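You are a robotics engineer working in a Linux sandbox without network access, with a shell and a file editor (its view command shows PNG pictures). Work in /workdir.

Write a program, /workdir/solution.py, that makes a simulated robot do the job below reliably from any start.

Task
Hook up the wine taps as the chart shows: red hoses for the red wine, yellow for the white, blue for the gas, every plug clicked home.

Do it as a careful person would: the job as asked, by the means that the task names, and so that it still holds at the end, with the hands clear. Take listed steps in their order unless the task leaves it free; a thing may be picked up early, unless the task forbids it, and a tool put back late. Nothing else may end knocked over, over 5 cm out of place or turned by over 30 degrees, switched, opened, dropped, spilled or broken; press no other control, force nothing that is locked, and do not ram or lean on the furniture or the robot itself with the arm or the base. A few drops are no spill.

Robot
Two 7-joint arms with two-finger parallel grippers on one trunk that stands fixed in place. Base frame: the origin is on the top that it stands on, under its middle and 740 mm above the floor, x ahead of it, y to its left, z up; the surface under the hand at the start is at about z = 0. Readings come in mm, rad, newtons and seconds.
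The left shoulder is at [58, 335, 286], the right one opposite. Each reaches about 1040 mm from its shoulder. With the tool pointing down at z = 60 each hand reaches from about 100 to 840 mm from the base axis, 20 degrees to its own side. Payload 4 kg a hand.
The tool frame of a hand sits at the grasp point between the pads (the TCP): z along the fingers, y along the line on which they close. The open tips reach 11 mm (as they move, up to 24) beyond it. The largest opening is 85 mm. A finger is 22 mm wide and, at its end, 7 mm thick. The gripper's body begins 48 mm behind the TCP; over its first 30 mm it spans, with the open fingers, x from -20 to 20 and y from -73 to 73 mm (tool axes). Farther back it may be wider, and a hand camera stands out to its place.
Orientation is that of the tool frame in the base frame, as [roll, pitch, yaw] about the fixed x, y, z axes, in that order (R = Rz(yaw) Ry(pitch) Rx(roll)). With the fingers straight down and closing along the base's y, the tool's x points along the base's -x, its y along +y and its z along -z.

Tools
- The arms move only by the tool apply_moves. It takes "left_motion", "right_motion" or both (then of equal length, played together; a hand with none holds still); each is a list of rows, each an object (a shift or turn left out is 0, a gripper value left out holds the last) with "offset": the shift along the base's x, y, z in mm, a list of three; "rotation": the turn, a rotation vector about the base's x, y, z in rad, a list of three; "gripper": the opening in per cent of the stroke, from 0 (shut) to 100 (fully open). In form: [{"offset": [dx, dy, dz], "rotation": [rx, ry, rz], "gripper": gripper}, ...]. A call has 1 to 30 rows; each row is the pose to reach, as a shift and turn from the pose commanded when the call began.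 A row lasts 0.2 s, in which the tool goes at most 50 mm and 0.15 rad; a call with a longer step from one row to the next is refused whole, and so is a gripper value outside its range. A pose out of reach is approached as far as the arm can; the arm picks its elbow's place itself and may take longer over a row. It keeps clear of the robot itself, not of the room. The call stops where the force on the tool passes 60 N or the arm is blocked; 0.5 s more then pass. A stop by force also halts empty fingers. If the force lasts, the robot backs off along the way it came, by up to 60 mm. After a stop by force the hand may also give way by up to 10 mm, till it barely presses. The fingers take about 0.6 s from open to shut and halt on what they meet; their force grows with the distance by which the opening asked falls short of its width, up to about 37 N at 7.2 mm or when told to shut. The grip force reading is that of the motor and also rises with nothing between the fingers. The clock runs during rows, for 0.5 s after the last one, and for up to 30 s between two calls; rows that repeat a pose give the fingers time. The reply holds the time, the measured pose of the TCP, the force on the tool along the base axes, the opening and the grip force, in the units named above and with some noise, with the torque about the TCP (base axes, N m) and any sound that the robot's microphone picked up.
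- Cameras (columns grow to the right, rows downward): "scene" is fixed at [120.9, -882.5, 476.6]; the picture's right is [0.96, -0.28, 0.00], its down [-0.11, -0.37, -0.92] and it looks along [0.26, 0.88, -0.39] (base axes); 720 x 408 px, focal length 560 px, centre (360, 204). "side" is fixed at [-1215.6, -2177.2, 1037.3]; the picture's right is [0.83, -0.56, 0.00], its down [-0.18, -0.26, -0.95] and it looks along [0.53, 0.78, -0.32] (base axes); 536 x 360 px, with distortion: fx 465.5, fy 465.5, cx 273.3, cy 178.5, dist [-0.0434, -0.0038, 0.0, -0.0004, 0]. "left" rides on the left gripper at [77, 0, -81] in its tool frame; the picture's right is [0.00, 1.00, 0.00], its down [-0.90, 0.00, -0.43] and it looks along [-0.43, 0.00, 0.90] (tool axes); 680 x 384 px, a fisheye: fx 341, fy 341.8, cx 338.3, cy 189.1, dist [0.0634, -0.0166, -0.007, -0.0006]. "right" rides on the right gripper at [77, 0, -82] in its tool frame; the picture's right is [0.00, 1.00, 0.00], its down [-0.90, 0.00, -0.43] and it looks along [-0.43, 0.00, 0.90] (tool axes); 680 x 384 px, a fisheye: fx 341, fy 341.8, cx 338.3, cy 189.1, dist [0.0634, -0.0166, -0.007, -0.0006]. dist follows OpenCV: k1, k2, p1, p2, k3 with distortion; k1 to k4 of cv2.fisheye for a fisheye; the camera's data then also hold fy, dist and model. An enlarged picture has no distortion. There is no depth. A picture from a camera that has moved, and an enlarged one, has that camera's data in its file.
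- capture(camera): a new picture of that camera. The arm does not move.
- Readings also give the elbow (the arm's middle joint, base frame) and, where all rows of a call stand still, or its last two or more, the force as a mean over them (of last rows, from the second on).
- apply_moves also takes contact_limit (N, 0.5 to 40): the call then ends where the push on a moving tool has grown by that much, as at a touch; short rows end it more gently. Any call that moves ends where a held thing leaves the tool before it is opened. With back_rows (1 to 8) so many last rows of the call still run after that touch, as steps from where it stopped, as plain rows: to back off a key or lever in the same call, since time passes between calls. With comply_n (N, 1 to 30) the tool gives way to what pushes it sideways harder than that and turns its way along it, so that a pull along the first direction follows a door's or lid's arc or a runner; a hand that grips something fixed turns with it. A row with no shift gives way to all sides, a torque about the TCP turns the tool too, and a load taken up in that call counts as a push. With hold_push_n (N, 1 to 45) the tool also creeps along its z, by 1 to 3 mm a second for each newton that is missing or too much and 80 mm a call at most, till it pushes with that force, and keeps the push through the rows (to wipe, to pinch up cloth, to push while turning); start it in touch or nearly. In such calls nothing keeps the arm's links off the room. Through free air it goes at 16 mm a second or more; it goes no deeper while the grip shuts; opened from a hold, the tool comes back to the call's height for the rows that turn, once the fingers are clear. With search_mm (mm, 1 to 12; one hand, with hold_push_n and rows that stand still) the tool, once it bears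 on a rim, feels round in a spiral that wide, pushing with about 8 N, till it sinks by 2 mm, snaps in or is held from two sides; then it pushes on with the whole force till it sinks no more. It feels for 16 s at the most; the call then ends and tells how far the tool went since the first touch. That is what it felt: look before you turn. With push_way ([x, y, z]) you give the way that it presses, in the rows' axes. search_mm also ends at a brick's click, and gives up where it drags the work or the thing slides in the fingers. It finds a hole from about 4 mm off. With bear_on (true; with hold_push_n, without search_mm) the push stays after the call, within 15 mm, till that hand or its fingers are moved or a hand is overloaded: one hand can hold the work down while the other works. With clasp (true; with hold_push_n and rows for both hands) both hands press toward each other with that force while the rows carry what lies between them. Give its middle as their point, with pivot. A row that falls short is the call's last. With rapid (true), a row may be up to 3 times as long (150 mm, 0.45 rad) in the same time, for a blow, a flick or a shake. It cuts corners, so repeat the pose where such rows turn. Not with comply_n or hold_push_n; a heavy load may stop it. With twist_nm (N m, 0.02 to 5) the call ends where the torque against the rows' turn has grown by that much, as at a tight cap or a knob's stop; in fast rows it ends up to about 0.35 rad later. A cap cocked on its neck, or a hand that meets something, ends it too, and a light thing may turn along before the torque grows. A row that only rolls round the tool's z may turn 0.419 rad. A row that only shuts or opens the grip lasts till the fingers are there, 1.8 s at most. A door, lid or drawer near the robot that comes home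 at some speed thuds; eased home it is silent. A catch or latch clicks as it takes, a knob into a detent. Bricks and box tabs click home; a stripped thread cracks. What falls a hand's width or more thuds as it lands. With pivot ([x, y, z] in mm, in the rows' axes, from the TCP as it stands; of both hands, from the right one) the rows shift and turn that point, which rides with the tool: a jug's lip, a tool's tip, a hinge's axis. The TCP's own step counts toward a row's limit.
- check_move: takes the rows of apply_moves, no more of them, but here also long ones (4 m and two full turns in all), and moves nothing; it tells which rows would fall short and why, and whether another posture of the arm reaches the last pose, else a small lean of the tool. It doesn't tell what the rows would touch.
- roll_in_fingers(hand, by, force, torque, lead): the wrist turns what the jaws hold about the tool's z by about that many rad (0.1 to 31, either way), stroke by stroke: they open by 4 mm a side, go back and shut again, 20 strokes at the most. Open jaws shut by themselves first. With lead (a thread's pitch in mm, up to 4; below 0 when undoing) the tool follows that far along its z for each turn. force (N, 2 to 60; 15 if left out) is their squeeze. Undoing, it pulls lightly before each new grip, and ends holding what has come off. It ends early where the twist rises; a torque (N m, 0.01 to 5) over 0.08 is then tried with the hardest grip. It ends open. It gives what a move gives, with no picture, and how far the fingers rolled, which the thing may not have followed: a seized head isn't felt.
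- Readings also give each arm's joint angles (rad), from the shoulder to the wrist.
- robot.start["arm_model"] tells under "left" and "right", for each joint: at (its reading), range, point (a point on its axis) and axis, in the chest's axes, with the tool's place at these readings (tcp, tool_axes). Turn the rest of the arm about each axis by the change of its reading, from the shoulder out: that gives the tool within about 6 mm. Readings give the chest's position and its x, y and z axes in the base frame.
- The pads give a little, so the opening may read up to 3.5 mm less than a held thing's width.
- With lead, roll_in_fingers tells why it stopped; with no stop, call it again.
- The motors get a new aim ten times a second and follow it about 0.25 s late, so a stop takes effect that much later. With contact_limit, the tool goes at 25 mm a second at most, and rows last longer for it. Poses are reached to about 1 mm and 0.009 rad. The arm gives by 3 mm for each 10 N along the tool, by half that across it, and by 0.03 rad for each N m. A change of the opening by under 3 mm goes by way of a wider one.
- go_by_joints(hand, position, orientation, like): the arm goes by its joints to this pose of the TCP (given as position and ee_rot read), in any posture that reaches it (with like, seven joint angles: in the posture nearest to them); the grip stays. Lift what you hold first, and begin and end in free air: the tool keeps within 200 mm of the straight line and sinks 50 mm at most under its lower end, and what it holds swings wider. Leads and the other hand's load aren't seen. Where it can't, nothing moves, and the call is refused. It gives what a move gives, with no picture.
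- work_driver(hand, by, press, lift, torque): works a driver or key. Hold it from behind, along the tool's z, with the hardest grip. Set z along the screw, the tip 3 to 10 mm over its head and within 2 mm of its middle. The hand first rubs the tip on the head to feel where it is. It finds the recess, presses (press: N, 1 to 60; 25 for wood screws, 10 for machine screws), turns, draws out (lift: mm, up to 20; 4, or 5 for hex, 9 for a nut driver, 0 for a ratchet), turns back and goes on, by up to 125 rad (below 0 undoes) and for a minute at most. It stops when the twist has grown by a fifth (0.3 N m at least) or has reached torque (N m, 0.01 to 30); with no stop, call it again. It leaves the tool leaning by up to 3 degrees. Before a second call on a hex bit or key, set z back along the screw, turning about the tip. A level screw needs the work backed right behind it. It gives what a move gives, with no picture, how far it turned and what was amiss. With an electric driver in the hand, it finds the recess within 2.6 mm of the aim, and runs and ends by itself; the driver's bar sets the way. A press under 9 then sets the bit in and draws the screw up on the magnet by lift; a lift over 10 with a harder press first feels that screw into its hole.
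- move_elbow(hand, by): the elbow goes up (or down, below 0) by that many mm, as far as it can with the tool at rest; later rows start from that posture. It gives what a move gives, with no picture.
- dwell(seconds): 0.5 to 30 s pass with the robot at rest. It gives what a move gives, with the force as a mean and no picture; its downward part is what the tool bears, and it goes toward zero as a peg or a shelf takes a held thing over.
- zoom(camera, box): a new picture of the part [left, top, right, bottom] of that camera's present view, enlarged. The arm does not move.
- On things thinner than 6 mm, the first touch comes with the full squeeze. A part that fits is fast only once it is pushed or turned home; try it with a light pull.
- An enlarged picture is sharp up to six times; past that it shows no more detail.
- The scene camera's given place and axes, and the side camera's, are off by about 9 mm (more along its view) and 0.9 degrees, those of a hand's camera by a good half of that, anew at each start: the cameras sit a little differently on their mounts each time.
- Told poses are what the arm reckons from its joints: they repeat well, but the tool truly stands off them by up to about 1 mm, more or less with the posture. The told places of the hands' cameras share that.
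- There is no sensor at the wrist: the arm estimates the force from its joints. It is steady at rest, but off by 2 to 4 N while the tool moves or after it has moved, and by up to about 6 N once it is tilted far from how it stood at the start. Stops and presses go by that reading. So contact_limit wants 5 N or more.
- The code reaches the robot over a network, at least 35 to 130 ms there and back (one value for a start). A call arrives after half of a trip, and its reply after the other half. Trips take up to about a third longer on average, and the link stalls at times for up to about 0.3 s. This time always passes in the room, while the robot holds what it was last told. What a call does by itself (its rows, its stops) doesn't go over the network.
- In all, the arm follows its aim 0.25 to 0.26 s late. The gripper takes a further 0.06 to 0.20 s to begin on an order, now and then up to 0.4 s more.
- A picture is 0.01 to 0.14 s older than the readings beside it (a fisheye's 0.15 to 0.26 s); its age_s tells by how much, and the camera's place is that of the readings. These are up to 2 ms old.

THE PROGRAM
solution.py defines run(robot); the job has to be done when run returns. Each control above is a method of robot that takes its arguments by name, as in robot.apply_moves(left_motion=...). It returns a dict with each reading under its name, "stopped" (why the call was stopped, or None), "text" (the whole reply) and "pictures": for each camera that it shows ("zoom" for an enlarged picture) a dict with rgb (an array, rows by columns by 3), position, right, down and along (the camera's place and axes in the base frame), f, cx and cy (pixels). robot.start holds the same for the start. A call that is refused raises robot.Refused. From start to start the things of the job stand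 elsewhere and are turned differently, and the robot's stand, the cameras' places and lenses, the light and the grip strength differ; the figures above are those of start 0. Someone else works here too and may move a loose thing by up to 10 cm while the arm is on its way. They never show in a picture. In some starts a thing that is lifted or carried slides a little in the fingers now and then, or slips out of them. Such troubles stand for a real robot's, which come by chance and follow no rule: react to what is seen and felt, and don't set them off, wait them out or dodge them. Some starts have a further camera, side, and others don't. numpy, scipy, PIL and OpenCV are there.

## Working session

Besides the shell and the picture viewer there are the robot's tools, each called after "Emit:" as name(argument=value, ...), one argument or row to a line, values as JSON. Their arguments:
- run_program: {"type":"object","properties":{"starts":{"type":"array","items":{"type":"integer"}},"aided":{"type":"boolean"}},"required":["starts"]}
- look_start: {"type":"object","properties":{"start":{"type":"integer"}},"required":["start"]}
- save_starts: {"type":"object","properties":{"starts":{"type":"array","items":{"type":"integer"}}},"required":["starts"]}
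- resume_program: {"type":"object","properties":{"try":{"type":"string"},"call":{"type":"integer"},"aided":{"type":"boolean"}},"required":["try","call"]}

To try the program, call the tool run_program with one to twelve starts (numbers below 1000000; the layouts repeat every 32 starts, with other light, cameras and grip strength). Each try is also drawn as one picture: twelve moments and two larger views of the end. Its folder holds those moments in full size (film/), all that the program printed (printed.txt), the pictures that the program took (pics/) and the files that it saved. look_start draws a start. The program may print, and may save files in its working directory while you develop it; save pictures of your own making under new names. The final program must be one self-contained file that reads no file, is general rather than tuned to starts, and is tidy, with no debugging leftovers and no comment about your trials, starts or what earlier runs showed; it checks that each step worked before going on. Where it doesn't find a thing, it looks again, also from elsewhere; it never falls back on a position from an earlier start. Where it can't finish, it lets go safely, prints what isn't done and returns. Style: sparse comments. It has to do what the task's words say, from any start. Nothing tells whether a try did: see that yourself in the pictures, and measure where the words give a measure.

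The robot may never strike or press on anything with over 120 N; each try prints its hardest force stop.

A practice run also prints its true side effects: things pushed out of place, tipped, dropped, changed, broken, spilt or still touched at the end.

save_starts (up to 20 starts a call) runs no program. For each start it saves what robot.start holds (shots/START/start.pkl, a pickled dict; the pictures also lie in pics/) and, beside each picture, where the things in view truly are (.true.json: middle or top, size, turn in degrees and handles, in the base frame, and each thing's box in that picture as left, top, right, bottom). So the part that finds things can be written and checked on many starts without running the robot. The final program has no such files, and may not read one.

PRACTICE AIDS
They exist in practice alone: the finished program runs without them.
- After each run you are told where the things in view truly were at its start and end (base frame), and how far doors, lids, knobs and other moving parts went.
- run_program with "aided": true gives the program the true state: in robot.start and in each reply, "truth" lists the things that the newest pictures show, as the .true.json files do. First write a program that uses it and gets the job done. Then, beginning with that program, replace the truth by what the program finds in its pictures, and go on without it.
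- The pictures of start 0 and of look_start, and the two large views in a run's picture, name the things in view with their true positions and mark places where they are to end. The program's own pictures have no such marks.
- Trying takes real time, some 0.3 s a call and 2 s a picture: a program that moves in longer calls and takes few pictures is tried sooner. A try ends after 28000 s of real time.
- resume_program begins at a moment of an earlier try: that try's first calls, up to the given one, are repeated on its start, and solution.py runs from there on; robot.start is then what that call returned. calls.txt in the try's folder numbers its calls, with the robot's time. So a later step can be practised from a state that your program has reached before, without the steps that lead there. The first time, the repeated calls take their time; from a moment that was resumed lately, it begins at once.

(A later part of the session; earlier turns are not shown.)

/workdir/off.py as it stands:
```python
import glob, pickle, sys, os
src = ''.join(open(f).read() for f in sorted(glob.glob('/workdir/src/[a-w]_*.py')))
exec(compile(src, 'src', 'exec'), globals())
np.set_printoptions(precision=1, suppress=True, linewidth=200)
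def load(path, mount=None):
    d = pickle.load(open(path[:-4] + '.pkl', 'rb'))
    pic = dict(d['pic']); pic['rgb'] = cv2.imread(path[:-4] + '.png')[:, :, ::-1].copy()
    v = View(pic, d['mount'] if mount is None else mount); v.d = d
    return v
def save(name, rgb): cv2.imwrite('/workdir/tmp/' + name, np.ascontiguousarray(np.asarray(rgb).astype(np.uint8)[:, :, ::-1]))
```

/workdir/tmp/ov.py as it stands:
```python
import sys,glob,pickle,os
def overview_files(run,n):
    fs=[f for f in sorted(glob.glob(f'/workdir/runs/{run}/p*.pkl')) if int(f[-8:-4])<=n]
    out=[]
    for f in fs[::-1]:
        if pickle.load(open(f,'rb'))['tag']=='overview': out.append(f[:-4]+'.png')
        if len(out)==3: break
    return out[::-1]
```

View /workdir/tmp/m.png

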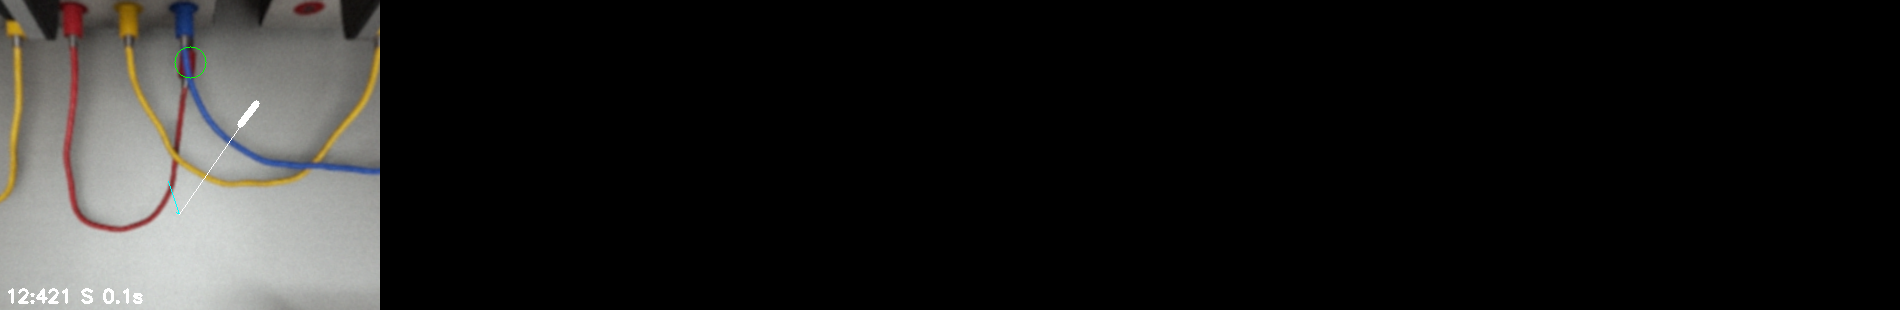

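Emit:
run_program(
  starts=[33,43,40,32,37,42,46,47,50,52,53,54],
)

```text
start 33: the program ran to its end; ended at 858 s after 509 calls; force stops 0; side effects: none; picture: runs/017_start33/film.png
truly, at the start (base frame, mm): red hose middle [246.0, 251.0, 4.0]; red plug middle [342.0, 327.0, 9.0], turned -76.0 degrees; red plug middle [366.0, 230.0, 9.0], turned -76.0 degrees; yellow hose middle [179.0, 109.0, 6.0]; yellow plug middle [284.0, 172.0, 9.0], turned -83.0 degrees; yellow plug middle [296.0, 72.0, 9.0], turned -84.0 degrees; red hose middle [241.0, 66.0, 4.0]; red plug middle [349.0, 123.0, 9.0], turned -86.0 degrees; red plug middle [355.0, 24.0, 9.0], turned -86.0 degrees; yellow hose middle [261.0, -76.0, 4.0]; yellow plug middle [371.0, -23.0, 9.0], turned -88.0 degrees; yellow plug middle [374.0, -123.0, 9.0], turned -88.0 degrees; blue hose middle [155.0, -202.0, 4.0]; blue plug middle [297.0, -177.0, 9.0], turned -116.0 degrees; blue plug middle [222.0, -330.0, 9.0], turned -116.0 degrees; red wine box middle [498.0, 385.0, 110.0], turned -90.0 degrees
truly, at the end (base frame, mm): red hose middle [306.0, 271.0, 27.0]; red plug middle [404.0, 385.0, 45.0], turned -89.0 degrees; red plug middle [404.0, 155.0, 45.0], turned -91.0 degrees; yellow hose middle [295.0, 190.0, 24.0]; yellow plug middle [400.0, 256.0, 45.0], turned -92.0 degrees; yellow plug middle [404.0, 105.0, 45.0], turned -91.0 degrees; red hose middle [304.0, -51.0, 24.0]; red plug middle [404.0, 55.0, 45.0], turned -90.0 degrees; red plug middle [404.0, -158.0, 45.0], turned -90.0 degrees; yellow hose middle [305.0, -108.0, 27.0]; yellow plug middle [404.0, 5.0, 45.0], turned -89.0 degrees; yellow plug middle [404.0, -222.0, 45.0], turned -91.0 degrees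; blue hose middle [307.0, -193.0, 31.0]; blue plug middle [404.0, -45.0, 45.0], turned -89.0 degrees; blue plug middle [404.0, -340.0, 45.0], turned -90.0 degrees
Done: every plug clicked home as the chart shows.
END real 1027 cpu 55 calls 509 clock 857.9

start 43: the program ran to its end; ended at 1519 s after 806 calls; force stops 0; side effects: none; picture: runs/017_start43/film.png
truly, at the start (base frame, mm): red hose middle [196.0, 95.0, 5.0]; red plug middle [299.0, 165.0, 9.0], turned -77.0 degrees; red plug middle [310.0, 73.0, 8.0], turned -75.0 degrees; yellow hose middle [221.0, 74.0, 5.0]; yellow plug middle [345.0, 111.0, 9.0], turned -96.0 degrees; yellow plug middle [316.0, -6.0, 9.0], turned -105.0 degrees; red hose middle [198.0, -21.0, 6.0]; red plug middle [312.0, -25.0, 9.0], turned -118.0 degrees; red plug middle [287.0, -108.0, 9.0], turned -113.0 degrees; yellow hose middle [208.0, -281.0, 4.0]; yellow plug middle [289.0, -190.0, 9.0], turned -65.0 degrees; yellow plug middle [326.0, -273.0, 9.0], turned -60.0 degrees; blue hose middle [184.0, -418.0, 5.0]; blue plug middle [316.0, -406.0, 9.0], turned -119.0 degrees; blue plug middle [274.0, -504.0, 9.0], turned -95.0 degrees; white wine box middle [497.0, 120.0, 110.0], turned -90.0 degrees
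truly, at the end (base frame, mm): red hose middle [306.0, 121.0, 31.0]; red plug middle [405.0, 235.0, 45.0], turned -89.0 degrees; red plug middle [404.0, 5.0, 45.0], turned -90.0 degrees; yellow hose middle [298.0, 37.0, 25.0]; yellow plug middle [405.0, 120.0, 45.0], turned -90.0 degrees; yellow plug middle [404.0, -45.0, 45.0], turned -90.0 degrees; red hose middle [302.0, -202.0, 31.0]; red plug middle [404.0, -95.0, 45.0], turned -90.0 degrees; red plug middle [404.0, -308.0, 45.0], turned -91.0 degrees; yellow hose middle [306.0, -261.0, 23.0]; yellow plug middle [404.0, -146.0, 45.0], turned -88.0 degrees; yellow plug middle [404.0, -372.0, 45.0], turned -91.0 degrees; blue hose middle [307.0, -343.0, 30.0]; blue plug middle [404.0, -195.0, 45.0], turned -89.0 degrees; blue plug middle [404.0, -490.0, 45.0], turned -91.0 degrees
Done: every plug clicked home as the chart shows.
END real 1553 cpu 120 calls 806 clock 1519.2

start 40: the program ran to its end; ended at 1158 s after 657 calls; force stops 0; side effects: none; picture: runs/017_start40/film.png
truly, at the start (base frame, mm): red hose middle [230.0, 404.0, 4.0]; red plug middle [338.0, 460.0, 9.0], turned -87.0 degrees; red plug middle [344.0, 360.0, 9.0], turned -87.0 degrees; yellow hose middle [246.0, 167.0, 4.0]; yellow plug middle [356.0, 217.0, 9.0], turned -89.0 degrees; yellow plug middle [359.0, 125.0, 9.0], turned -87.0 degrees; red hose middle [250.0, 220.0, 5.0]; red plug middle [361.0, 258.0, 8.0], turned -94.0 degrees; red plug middle [360.0, 197.0, 9.0], turned -77.0 degrees; yellow hose middle [195.0, -60.0, 4.0]; yellow plug middle [289.0, 18.0, 9.0], turned -74.0 degrees; yellow plug middle [316.0, -78.0, 9.0], turned -74.0 degrees; blue hose middle [231.0, -308.0, 4.0];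 blue plug middle [301.0, -181.0, 9.0], turned -65.0 degrees; blue plug middle [374.0, -335.0, 9.0], turned -65.0 degrees; red wine box middle [491.0, 451.0, 110.0], turned -83.0 degrees
truly, at the end (base frame, mm): red hose middle [302.0, 318.0, 30.0]; red plug middle [398.0, 439.0, 45.0], turned -82.0 degrees; red plug middle [404.0, 205.0, 45.0], turned -91.0 degrees; yellow hose middle [297.0, 237.0, 25.0]; yellow plug middle [404.0, 320.0, 45.0], turned -90.0 degrees; yellow plug middle [404.0, 155.0, 45.0], turned -90.0 degrees; red hose middle [303.0, -2.0, 30.0]; red plug middle [404.0, 105.0, 45.0], turned -90.0 degrees; red plug middle [404.0, -108.0, 45.0], turned -89.0 degrees; yellow hose middle [305.0, -58.0, 24.0]; yellow plug middle [404.0, 55.0, 45.0], turned -89.0 degrees; yellow plug middle [404.0, -172.0, 45.0], turned -91.0 degrees; blue hose middle [307.0, -142.0, 28.0]; blue plug middle [404.0, 5.0, 45.0], turned -89.0 degrees; blue plug middle [404.0, -290.0, 45.0], turned -91.0 degrees
Done: every plug clicked home as the chart shows.
END real 1326 cpu 77 calls 657 clock 1158.4

start 32: the program ran to its end; ended at 919 s after 534 calls; force stops 0; side effects: none; picture: runs/017_start32/film.png
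truly, at the start (base frame, mm): red hose middle [240.0, 197.0, 4.0]; red plug middle [348.0, 256.0, 9.0], turned -85.0 degrees; red plug middle [355.0, 156.0, 9.0], turned -85.0 degrees; yellow hose middle [168.0, 84.0, 6.0]; yellow plug middle [277.0, 135.0, 9.0], turned -89.0 degrees; yellow plug middle [283.0, 48.0, 9.0], turned -85.0 degrees; red hose middle [249.0, 31.0, 4.0]; red plug middle [356.0, 92.0, 9.0], turned -84.0 degrees; red plug middle [365.0, -8.0, 9.0], turned -85.0 degrees; yellow hose middle [202.0, -95.0, 6.0]; yellow plug middle [321.0, -67.0, 9.0], turned -102.0 degrees; yellow plug middle [300.0, -175.0, 9.0], turned -106.0 degrees; blue hose middle [230.0, -211.0, 4.0]; blue plug middle [345.0, -123.0, 9.0], turned -90.0 degrees; blue plug middle [348.0, -296.0, 9.0], turned -89.0 degrees; white wine box middle [483.0, 211.0, 110.0], turned -89.0 degrees
truly, at the end (base frame, mm): red hose middle [306.0, 220.0, 28.0]; red plug middle [404.0, 335.0, 45.0], turned -90.0 degrees; red plug middle [404.0, 105.0, 45.0], turned -91.0 degrees; yellow hose middle [289.0, 128.0, 28.0]; yellow plug middle [390.0, 210.0, 45.0], turned -89.0 degrees; yellow plug middle [404.0, 55.0, 45.0], turned -90.0 degrees; red hose middle [302.0, -102.0, 29.0]; red plug middle [404.0, 5.0, 45.0], turned -90.0 degrees; red plug middle [404.0, -208.0, 45.0], turned -90.0 degrees; yellow hose middle [304.0, -158.0, 27.0]; yellow plug middle [404.0, -45.0, 45.0], turned -89.0 degrees; yellow plug middle [404.0, -272.0, 45.0], turned -91.0 degrees; blue hose middle [308.0, -243.0, 25.0]; blue plug middle [404.0, -95.0, 45.0], turned -89.0 degrees; blue plug middle [404.0, -390.0, 45.0], turned -91.0 degrees
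Done: every plug clicked home as the chart shows.
END real 1100 cpu 60 calls 534 clock 918.6

start 37: the program ran to its end; ended at 1229 s after 686 calls; force stops 0; side effects: none; picture: runs/017_start37/film.png
truly, at the start (base frame, mm): red hose middle [228.0, 372.0, 4.0]; red plug middle [350.0, 364.0, 9.0], turned -118.0 degrees; red plug middle [303.0, 276.0, 9.0], turned -118.0 degrees; yellow hose middle [197.0, 113.0, 4.0]; yellow plug middle [264.0, 216.0, 9.0], turned -57.0 degrees; yellow plug middle [318.0, 132.0, 9.0], turned -57.0 degrees; red hose middle [203.0, -29.0, 8.0]; red plug middle [308.0, 15.0, 8.0], turned -88.0 degrees; red plug middle [308.0, -10.0, 9.0], turned -58.0 degrees; yellow hose middle [249.0, -132.0, 4.0]; yellow plug middle [353.0, -76.0, 9.0], turned -88.0 degrees; yellow plug middle [368.0, -174.0, 9.0], turned -87.0 degrees; blue hose middle [147.0, -127.0, 7.0]; blue plug middle [277.0, -95.0, 9.0], turned -113.0 degrees; blue plug middle [242.0, -226.0, 9.0], turned -100.0 degrees; white wine box middle [487.0, 217.0, 110.0], turned -90.0 degrees
truly, at the end (base frame, mm): red hose middle [305.0, 220.0, 31.0]; red plug middle [405.0, 335.0, 45.0], turned -90.0 degrees; red plug middle [404.0, 105.0, 45.0], turned -91.0 degrees; yellow hose middle [292.0, 135.0, 24.0]; yellow plug middle [393.0, 218.0, 45.0], turned -91.0 degrees; yellow plug middle [404.0, 55.0, 45.0], turned -91.0 degrees; red hose middle [303.0, -103.0, 25.0]; red plug middle [404.0, 4.0, 45.0], turned -88.0 degrees; red plug middle [404.0, -207.0, 45.0], turned -92.0 degrees; yellow hose middle [304.0, -160.0, 29.0]; yellow plug middle [404.0, -45.0, 45.0], turned -90.0 degrees; yellow plug middle [404.0, -272.0, 45.0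], turned -90.0 degrees; blue hose middle [306.0, -242.0, 33.0]; blue plug middle [404.0, -95.0, 45.0], turned -89.0 degrees; blue plug middle [404.0, -390.0, 45.0], turned -91.0 degrees
Done: every plug clicked home as the chart shows.
END real 1395 cpu 81 calls 686 clock 1229.1

start 42: the program ran to its end; ended at 861 s after 514 calls; force stops 0; side effects: none; picture: runs/017_start42/film.png
truly, at the start (base frame, mm): red hose middle [212.0, 281.0, 4.0]; red plug middle [322.0, 334.0, 9.0], turned -88.0 degrees; red plug middle [325.0, 234.0, 9.0], turned -88.0 degrees; yellow hose middle [156.0, 128.0, 4.0]; yellow plug middle [267.0, 178.0, 9.0], turned -90.0 degrees; yellow plug middle [268.0, 79.0, 9.0], turned -90.0 degrees; red hose middle [248.0, 73.0, 5.0]; red plug middle [351.0, 139.0, 9.0], turned -81.0 degrees; red plug middle [367.0, 41.0, 8.0], turned -82.0 degrees; yellow hose middle [226.0, 11.0, 6.0]; yellow plug middle [335.0, 77.0, 9.0], turned -88.0 degrees; yellow plug middle [337.0, -23.0, 9.0], turned -89.0 degrees; blue hose middle [216.0, -257.0, 4.0]; blue plug middle [344.0, -190.0, 9.0], turned -98.0 degrees; blue plug middle [319.0, -358.0, 9.0], turned -98.0 degrees; red wine box middle [498.0, 385.0, 110.0], turned -90.0 degrees
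truly, at the end (base frame, mm): red hose middle [306.0, 271.0, 28.0]; red plug middle [404.0, 385.0, 45.0], turned -90.0 degrees; red plug middle [404.0, 155.0, 45.0], turned -91.0 degrees; yellow hose middle [297.0, 189.0, 28.0]; yellow plug middle [405.0, 270.0, 45.0], turned -90.0 degrees; yellow plug middle [404.0, 105.0, 45.0], turned -90.0 degrees; red hose middle [303.0, -50.0, 26.0]; red plug middle [404.0, 55.0, 45.0], turned -90.0 degrees; red plug middle [404.0, -158.0, 45.0], turned -92.0 degrees; yellow hose middle [304.0, -116.0, 32.0]; yellow plug middle [404.0, 5.0, 45.0], turned -90.0 degrees; yellow plug middle [404.0, -222.0, 45.0], turned -91.0 degrees; blue hose middle [307.0, -193.0, 30.0]; blue plug middle [404.0, -45.0, 45.0], turned -89.0 degrees; blue plug middle [404.0, -340.0, 45.0], turned -91.0 degrees
Done: every plug clicked home as the chart shows.
END real 1072 cpu 56 calls 514 clock 860.6

start 46: the program ran to its end; ended at 846 s after 497 calls; force stops 0; side effects: none; picture: runs/017_start46/film.png
truly, at the start (base frame, mm): red hose middle [232.0, 244.0, 4.0]; red plug middle [353.0, 263.0, 9.0], turned -105.0 degrees; red plug middle [327.0, 167.0, 9.0], turned -105.0 degrees; yellow hose middle [219.0, 175.0, 5.0]; yellow plug middle [332.0, 208.0, 8.0], turned -98.0 degrees; yellow plug middle [329.0, 124.0, 9.0], turned -93.0 degrees; red hose middle [243.0, 37.0, 4.0]; red plug middle [361.0, 68.0, 9.0], turned -99.0 degrees; red plug middle [345.0, -31.0, 9.0], turned -99.0 degrees; yellow hose middle [209.0, -156.0, 4.0]; yellow plug middle [306.0, -82.0, 9.0], turned -77.0 degrees; yellow plug middle [331.0, -181.0, 9.0], turned -79.0 degrees; blue hose middle [208.0, -191.0, 6.0]; blue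 plug middle [353.0, -164.0, 9.0], turned -113.0 degrees; blue plug middle [281.0, -303.0, 9.0], turned -107.0 degrees; white wine box middle [496.0, 215.0, 110.0], turned -88.0 degrees
truly, at the end (base frame, mm): red hose middle [305.0, 220.0, 28.0]; red plug middle [404.0, 335.0, 45.0], turned -90.0 degrees; red plug middle [404.0, 105.0, 45.0], turned -91.0 degrees; yellow hose middle [295.0, 133.0, 27.0]; yellow plug middle [403.0, 212.0, 45.0], turned -88.0 degrees; yellow plug middle [404.0, 55.0, 45.0], turned -90.0 degrees; red hose middle [302.0, -102.0, 30.0]; red plug middle [404.0, 5.0, 45.0], turned -90.0 degrees; red plug middle [404.0, -208.0, 45.0], turned -90.0 degrees; yellow hose middle [305.0, -159.0, 25.0]; yellow plug middle [404.0, -46.0, 45.0], turned -89.0 degrees; yellow plug middle [404.0, -272.0, 45.0], turned -90.0 degrees; blue hose middle [307.0, -243.0, 29.0]; blue plug middle [404.0, -96.0, 45.0], turned -89.0 degrees; blue plug middle [404.0, -390.0, 45.0], turned -91.0 degrees
Done: every plug clicked home as the chart shows.
END real 1024 cpu 52 calls 497 clock 845.9

start 47: the program ran to its end; ended at 906 s after 517 calls; force stops 0; side effects: none; picture: runs/017_start47/film.png
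truly, at the start (base frame, mm): red hose middle [170.0, 129.0, 6.0]; red plug middle [253.0, 218.0, 9.0], turned -66.0 degrees; red plug middle [289.0, 134.0, 9.0], turned -64.0 degrees; yellow hose middle [257.0, 133.0, 4.0]; yellow plug middle [371.0, 177.0, 9.0], turned -93.0 degrees; yellow plug middle [366.0, 77.0, 9.0], turned -92.0 degrees; red hose middle [220.0, -61.0, 4.0]; red plug middle [317.0, 8.0, 8.0], turned -80.0 degrees; red plug middle [342.0, -89.0, 9.0], turned -81.0 degrees; yellow hose middle [260.0, -28.0, 13.0]; yellow plug middle [393.0, -75.0, 10.0], turned -134.0 degrees; yellow plug middle [229.0, -169.0, 9.0], turned -170.0 degrees; blue hose middle [200.0, -327.0, 4.0]; blue plug middle [342.0, -301.0, 9.0], turned -116.0 degrees; blue plug middle [269.0, -454.0, 9.0], turned -115.0 degrees; white wine box middle [497.0, 170.0, 110.0], turned -90.0 degrees
truly, at the end (base frame, mm): red hose middle [305.0, 170.0, 30.0]; red plug middle [404.0, 285.0, 45.0], turned -90.0 degrees; red plug middle [404.0, 55.0, 45.0], turned -90.0 degrees; yellow hose middle [297.0, 88.0, 24.0]; yellow plug middle [404.0, 170.0, 45.0], turned -90.0 degrees; yellow plug middle [404.0, 5.0, 45.0], turned -90.0 degrees; red hose middle [302.0, -151.0, 30.0]; red plug middle [404.0, -45.0, 45.0], turned -90.0 degrees; red plug middle [404.0, -258.0, 45.0], turned -90.0 degrees; yellow hose middle [304.0, -209.0, 28.0]; yellow plug middle [404.0, -95.0, 45.0], turned -89.0 degrees; yellow plug middle [404.0, -322.0, 45.0], turned -91.0 degrees; blue hose middle [308.0, -293.0, 28.0]; blue plug middle [404.0, -145.0, 45.0], turned -89.0 degrees; blue plug middle [404.0, -440.0, 45.0], turned -91.0 degrees
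Done: every plug clicked home as the chart shows.
END real 1054 cpu 52 calls 517 clock 905.7

start 50: the program ran to its end; ended at 864 s after 520 calls; force stops 0; side effects: none; picture: runs/017_start50/film.png
truly, at the start (base frame, mm): red hose middle [182.0, 81.0, 6.0]; red plug middle [246.0, 179.0, 8.0], turned -59.0 degrees; red plug middle [301.0, 110.0, 9.0], turned -54.0 degrees; yellow hose middle [215.0, 104.0, 7.0]; yellow plug middle [347.0, 139.0, 9.0], turned -96.0 degrees; yellow plug middle [296.0, 9.0, 8.0], turned -112.0 degrees; red hose middle [209.0, -98.0, 4.0]; red plug middle [318.0, -42.0, 9.0], turned -87.0 degrees; red plug middle [324.0, -142.0, 9.0], turned -87.0 degrees; yellow hose middle [192.0, -253.0, 4.0]; yellow plug middle [299.0, -193.0, 9.0], turned -85.0 degrees; yellow plug middle [308.0, -293.0, 9.0], turned -85.0 degrees; blue hose middle [176.0, -439.0, 4.0]; blue plug middle [286.0, -346.0, 9.0], turned -86.0 degrees; blue plug middle [299.0, -515.0, 9.0], turned -86.0 degrees; white wine box middle [494.0, 115.0, 110.0], turned -88.0 degrees
truly, at the end (base frame, mm): red hose middle [306.0, 121.0, 30.0]; red plug middle [404.0, 238.0, 45.0], turned -88.0 degrees; red plug middle [404.0, 5.0, 45.0], turned -91.0 degrees; yellow hose middle [296.0, 32.0, 25.0]; yellow plug middle [402.0, 113.0, 45.0], turned -89.0 degrees; yellow plug middle [404.0, -45.0, 45.0], turned -90.0 degrees; red hose middle [302.0, -202.0, 30.0]; red plug middle [404.0, -95.0, 45.0], turned -90.0 degrees; red plug middle [404.0, -308.0, 45.0], turned -90.0 degrees; yellow hose middle [306.0, -259.0, 23.0]; yellow plug middle [404.0, -145.0, 45.0], turned -89.0 degrees; yellow plug middle [404.0, -372.0, 45.0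], turned -91.0 degrees; blue hose middle [307.0, -343.0, 29.0]; blue plug middle [404.0, -195.0, 45.0], turned -89.0 degrees; blue plug middle [404.0, -490.0, 45.0], turned -91.0 degrees
Done: every plug clicked home as the chart shows.
END real 1027 cpu 54 calls 520 clock 863.5

start 52: the program ran to its end; ended at 771 s after 457 calls; force stops 0; side effects: none; picture: runs/017_start52/film.png
truly, at the start (base frame, mm): red hose middle [235.0, 396.0, 4.0]; red plug middle [357.0, 402.0, 9.0], turned -111.0 degrees; red plug middle [321.0, 309.0, 9.0], turned -111.0 degrees; yellow hose middle [159.0, 149.0, 6.0]; yellow plug middle [293.0, 136.0, 9.0], turned -118.0 degrees; yellow plug middle [194.0, 22.0, 9.0], turned -141.0 degrees; red hose middle [212.0, 38.0, 4.0]; red plug middle [318.0, 97.0, 9.0], turned -87.0 degrees; red plug middle [328.0, -14.0, 9.0], turned -91.0 degrees; yellow hose middle [238.0, -94.0, 4.0]; yellow plug middle [357.0, -67.0, 9.0], turned -101.0 degrees; yellow plug middle [337.0, -165.0, 9.0], turned -101.0 degrees; blue hose middle [230.0, -297.0, 4.0]; blue plug middle [365.0, -248.0, 9.0], turned -106.0 degrees; blue plug middle [318.0, -411.0, 9.0], turned -106.0 degrees; white wine box middle [487.0, 221.0, 110.0], turned -93.0 degrees
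truly, at the end (base frame, mm): red hose middle [300.0, 221.0, 31.0]; red plug middle [392.0, 343.0, 45.0], turned -88.0 degrees; red plug middle [404.0, 105.0, 45.0], turned -91.0 degrees; yellow hose middle [293.0, 141.0, 25.0]; yellow plug middle [393.0, 226.0, 45.0], turned -93.0 degrees; yellow plug middle [404.0, 55.0, 45.0], turned -91.0 degrees; red hose middle [302.0, -102.0, 32.0]; red plug middle [404.0, 5.0, 45.0], turned -90.0 degrees; red plug middle [404.0, -208.0, 45.0], turned -91.0 degrees; yellow hose middle [304.0, -158.0, 29.0]; yellow plug middle [404.0, -45.0, 45.0], turned -89.0 degrees; yellow plug middle [404.0, -272.0, 45.0], turned -91.0 degrees; blue hose middle [308.0, -243.0, 28.0]; blue plug middle [404.0, -95.0, 45.0], turned -90.0 degrees; blue plug middle [404.0, -390.0, 45.0], turned -91.0 degrees
Done: every plug clicked home as the chart shows.
END real 924 cpu 49 calls 457 clock 771.0

start 53: the program ran to its end; ended at 712 s after 435 calls; force stops 0; side effects: none; picture: runs/017_start53/film.png
truly, at the start (base frame, mm): red hose middle [231.0, 376.0, 4.0]; red plug middle [354.0, 385.0, 9.0], turned -110.0 degrees; red plug middle [319.0, 291.0, 9.0], turned -110.0 degrees; yellow hose middle [234.0, 179.0, 4.0]; yellow plug middle [341.0, 239.0, 9.0], turned -85.0 degrees; yellow plug middle [350.0, 140.0, 9.0], turned -85.0 degrees; red hose middle [221.0, 53.0, 4.0]; red plug middle [340.0, 83.0, 9.0], turned -100.0 degrees; red plug middle [323.0, -16.0, 9.0], turned -100.0 degrees; yellow hose middle [218.0, -122.0, 4.0]; yellow plug middle [324.0, -60.0, 9.0], turned -84.0 degrees; yellow plug middle [335.0, -160.0, 9.0], turned -84.0 degrees; blue hose middle [234.0, -309.0, 4.0];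 blue plug middle [346.0, -218.0, 9.0], turned -87.0 degrees; blue plug middle [356.0, -387.0, 9.0], turned -87.0 degrees; red wine box middle [498.0, 335.0, 110.0], turned -90.0 degrees
truly, at the end (base frame, mm): red hose middle [306.0, 220.0, 31.0]; red plug middle [405.0, 335.0, 45.0], turned -90.0 degrees; red plug middle [404.0, 105.0, 45.0], turned -90.0 degrees; yellow hose middle [296.0, 134.0, 25.0]; yellow plug middle [402.0, 209.0, 45.0], turned -93.0 degrees; yellow plug middle [404.0, 55.0, 45.0], turned -90.0 degrees; red hose middle [302.0, -102.0, 30.0]; red plug middle [404.0, 5.0, 45.0], turned -90.0 degrees; red plug middle [404.0, -208.0, 45.0], turned -90.0 degrees; yellow hose middle [304.0, -158.0, 28.0]; yellow plug middle [404.0, -46.0, 45.0], turned -89.0 degrees; yellow plug middle [404.0, -272.0, 45.0], turned -90.0 degrees; blue hose middle [308.0, -243.0, 27.0]; blue plug middle [404.0, -95.0, 45.0], turned -89.0 degrees; blue plug middle [404.0, -390.0, 45.0], turned -91.0 degrees
Done: every plug clicked home as the chart shows.
END real 881 cpu 45 calls 435 clock 712.1

start 54: the program ran to its end; ended at 929 s after 548 calls; force stops 0; side effects: none; picture: runs/017_start54/film.png
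truly, at the start (base frame, mm): red hose middle [211.0, 164.0, 6.0]; red plug middle [278.0, 259.0, 9.0], turned -62.0 degrees; red plug middle [333.0, 185.0, 9.0], turned -58.0 degrees; yellow hose middle [231.0, 161.0, 4.0]; yellow plug middle [347.0, 209.0, 9.0], turned -90.0 degrees; yellow plug middle [339.0, 107.0, 9.0], turned -91.0 degrees; red hose middle [250.0, -4.0, 4.0]; red plug middle [351.0, 66.0, 9.0], turned -79.0 degrees; red plug middle [369.0, -33.0, 9.0], turned -80.0 degrees; yellow hose middle [233.0, -200.0, 4.0]; yellow plug middle [270.0, -80.0, 9.0], turned -43.0 degrees; yellow plug middle [356.0, -164.0, 9.0], turned -51.0 degrees; blue hose middle [190.0, -246.0, 5.0]; blue plug middle [302.0, -165.0, 9.0], turned -90.0 degrees; blue plug middle [312.0, -303.0, 9.0], turned -77.0 degrees; white wine box middle [497.0, 220.0, 110.0], turned -90.0 degrees
truly, at the end (base frame, mm): red hose middle [305.0, 221.0, 31.0]; red plug middle [404.0, 335.0, 45.0], turned -89.0 degrees; red plug middle [404.0, 105.0, 45.0], turned -90.0 degrees; yellow hose middle [297.0, 138.0, 25.0]; yellow plug middle [404.0, 220.0, 45.0], turned -90.0 degrees; yellow plug middle [404.0, 55.0, 45.0], turned -90.0 degrees; red hose middle [303.0, -101.0, 26.0]; red plug middle [404.0, 5.0, 45.0], turned -90.0 degrees; red plug middle [404.0, -208.0, 45.0], turned -90.0 degrees; yellow hose middle [304.0, -158.0, 29.0]; yellow plug middle [404.0, -45.0, 45.0], turned -89.0 degrees; yellow plug middle [404.0, -272.0, 45.0], turned -91.0 degrees; blue hose middle [306.0, -242.0, 33.0]; blue plug middle [404.0, -95.0, 45.0], turned -89.0 degrees; blue plug middle [404.0, -390.0, 45.0], turned -91.0 degrees
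Done: every plug clicked home as the chart shows.
END real 1085 cpu 63 calls 548 clock 928.7
```

```bash
cd /workdir; cp -r src src_017; for d in runs/017_*; do echo "== $d  shifts $(grep -c SHIFT $d/log.txt) connects $(grep -c CONNECT $d/log.txt)"; grep -E "SETBACK|CAUGHT|HIDDEN|heard: [^s]|False|PRESS|REFUSED|stopped \(" $d/log.txt | grep -v choice | cut -c1-170; done; python3 - <<'E'
import glob,pickle
for f in sorted(glob.glob('/workdir/runs/017_start33/p*.pkl')):
    if pickle.load(open(f,'rb'))['tag']=='consult_chart': print(f)
E
```

```text
== runs/017_start32  shifts 4 connects 10
  [185] SETBACK the fingers did not close on the right thing
== runs/017_start33  shifts 3 connects 10
== runs/017_start37  shifts 9 connects 11
  [363] SETBACK the fingers came down on something
  [419] pushed [-5.6 -1.1 -4.6] False
  [425] pushed [-5.1 -0.8 -6.2] False
== runs/017_start40  shifts 10 connects 10
  [276] SETBACK the fingers came down on something
  [318] SETBACK the fingers came down on something
== runs/017_start42  shifts 3 connects 10
== runs/017_start43  shifts 17 connects 10
  [251] SETBACK the fingers came down on something
  [271] SETBACK the fingers came down on something
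  [315] SETBACK the fingers came down on something
  [524] SETBACK the fingers came down on something
  [543] SETBACK the fingers came down on something
  [563] SETBACK the fingers came down on something
  [582] SETBACK the fingers came down on something
== runs/017_start46  shifts 2 connects 10
  [151] pushed [-1.4  0.8  1. ] False
== runs/017_start47  shifts 3 connects 10
== runs/017_start50  shifts 3 connects 10
== runs/017_start52  shifts 1 connects 10
== runs/017_start53  shifts 0 connects 10
== runs/017_start54  shifts 5 connects 10
  [120] SETBACK the fingers came down on something
  [139] SETBACK the fingers came down on something
/workdir/runs/017_start33/p0034.pkl
```

View /workdir/runs/017_start43/film.png

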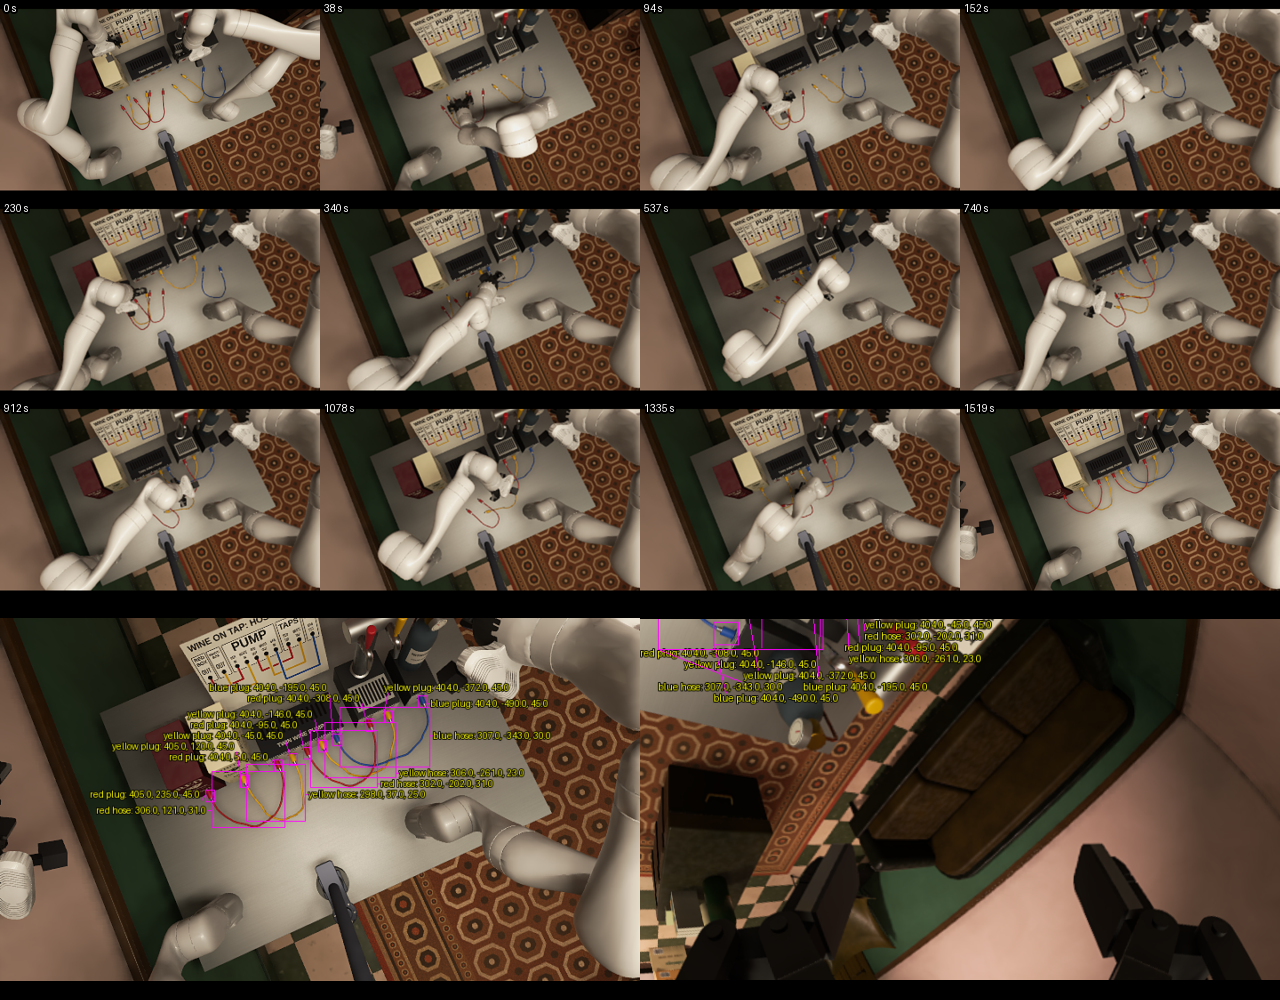

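```bash
cd /workdir; grep -E "SHIFT|CONNECT|SETBACK| down| way " runs/017_start43/log.txt | cut -c1-120 | sed -n 12,90p | grep -v "down -\?[01]\.";  timeout 200 python3 tmp/t25.py 017_start43:200:640
```

```text
  [207] CONNECT red [ 285.2 -106.8    8.4] 7 [0. 0. 0.]
  [209] way left 10 0 0 0.22
  [243] SHIFT red [373.9 -61.9   8.4] [ 251.8 -156.8    8.4] [-33.6 -19.6   2. ]
  [245] way left 0 0 0 0.0
  [251] down 4.9
Setback: the fingers came down on something
  [251] SETBACK the fingers came down on something
  [262] SHIFT red [373.8 -61.8   8.4] [ 254.2 -152.9    8.4] [-33.7 -20.    2. ]
  [264] way left 0 0 0 0.0
  [271] down 5.6
Setback: the fingers came down on something
  [271] SETBACK the fingers came down on something
  [282] SHIFT red [374.3 -62.2   8.4] [ 239.8 -198.1    8.4] [-20.8 -13.3   2. ]
  [284] way left 0 0 0 0.0
  [305] SHIFT red [ 378.6 -107.3    8.4] [ 271.1 -140.6    8.4] [-37.9   8.8   2. ]
  [307] way left 0 0 0 0.0
  [315] down 4.2
Setback: the fingers came down on something
  [315] SETBACK the fingers came down on something
  [326] SHIFT red [ 378.9 -106.8    8.4] [ 268.1 -143.2    8.4] [-48.4   7.2   2. ]
  [328] way left 0 0 0 0.0
  [349] SHIFT red [331.5 -68.9   8.4] [ 243.8 -155.2    8.4] [-56.5 -43.9   2. ]
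  [351] way left 0 0 0 0.0
  [372] SHIFT red [267.1 -96.5   8.4] [ 190.4 -243.9    8.4] [8.6 2.1 2. ]
  [374] way left -20 0 0 0.68
  [396] SHIFT red [276.  -95.6   8.4] [ 191.3 -254.4    8.4] [16.1  6.6  2. ]
  [398] way left -10 0 0 0.25
  [422] SHIFT red [284.7 -86.1   8.4] [ 201.7 -248.     8.4] [ 6.  -5.6  2. ]
  [424] way left -10 0 0 0.25
  [445] SHIFT red [298.6 -94.4   8.4] [ 208.2 -234.9    8.4] [-28.4 -22.5   2. ]
  [447] way left -20 0 0 0.98
  [453] down 2.0
  [468] SHIFT red [ 248.8 -107.4    8.4] [ 188.3 -256.3    8.4] [26.9  2.3  2. ]
  [470] way left -20 0 0 0.86
  [491] SHIFT red [266.  -99.5   8.4] [ 204.2 -239.3    8.4] [ 10.5 -38.7   2. ]
  [493] way left -20 0 0 0.64
  [516] SHIFT red [ 364.  -216.8    8.4] [ 222.8 -251.1    8.4] [-45.3  -0.4   2. ]
  [518] way left -20 0 0 0.83
  [524] down 4.3
Setback: the fingers came down on something
  [524] SETBACK the fingers came down on something
  [535] SHIFT red [ 363.4 -216.4    8.4] [ 225.7 -247.6    8.4] [-47.9  -0.1   2. ]
  [537] way left -20 0 0 0.69
  [543] down 4.9
Setback: the fingers came down on something
  [543] SETBACK the fingers came down on something
  [554] SHIFT red [ 363.8 -216.1    8.4] [ 226.4 -248.3    8.4] [-47.6   0.9   2. ]
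  [556] way left -20 0 0 0.83
  [563] down 5.0
Setback: the fingers came down on something
  [563] SETBACK the fingers came down on something
  [574] SHIFT red [ 363.6 -216.7    8.4] [ 222.4 -253.6    8.4] [-44.1  -1.3   2. ]
  [576] way left -20 0 0 0.69
  [582] down 5.3
Setback: the fingers came down on something
  [582] SETBACK the fingers came down on something
  [593] CONNECT yellow [ 314.9 -167.1    8.4] 3 [-22.1  17.2   0. ]
  [595] way left 15 0 0 0.11
  [630] CONNECT yellow [128.6 -43.5   8.4] 1 [0. 0. 0.]
  [632] way left 25 0 0 0.7
  [667] SHIFT red [269.7 -18.5   8.4] [264.4 -51.6   8.4] [  0. -48.   2.]
  [668] way left 0 0 0 0.0
  [689] CONNECT red [286.7 -77.5   8.4] 4 [0. 0. 0.]
  [691] way left 15 0 0 0.05
  [722] CONNECT red [194.2  63.7   8.4] 0 [0. 0. 0.]
```

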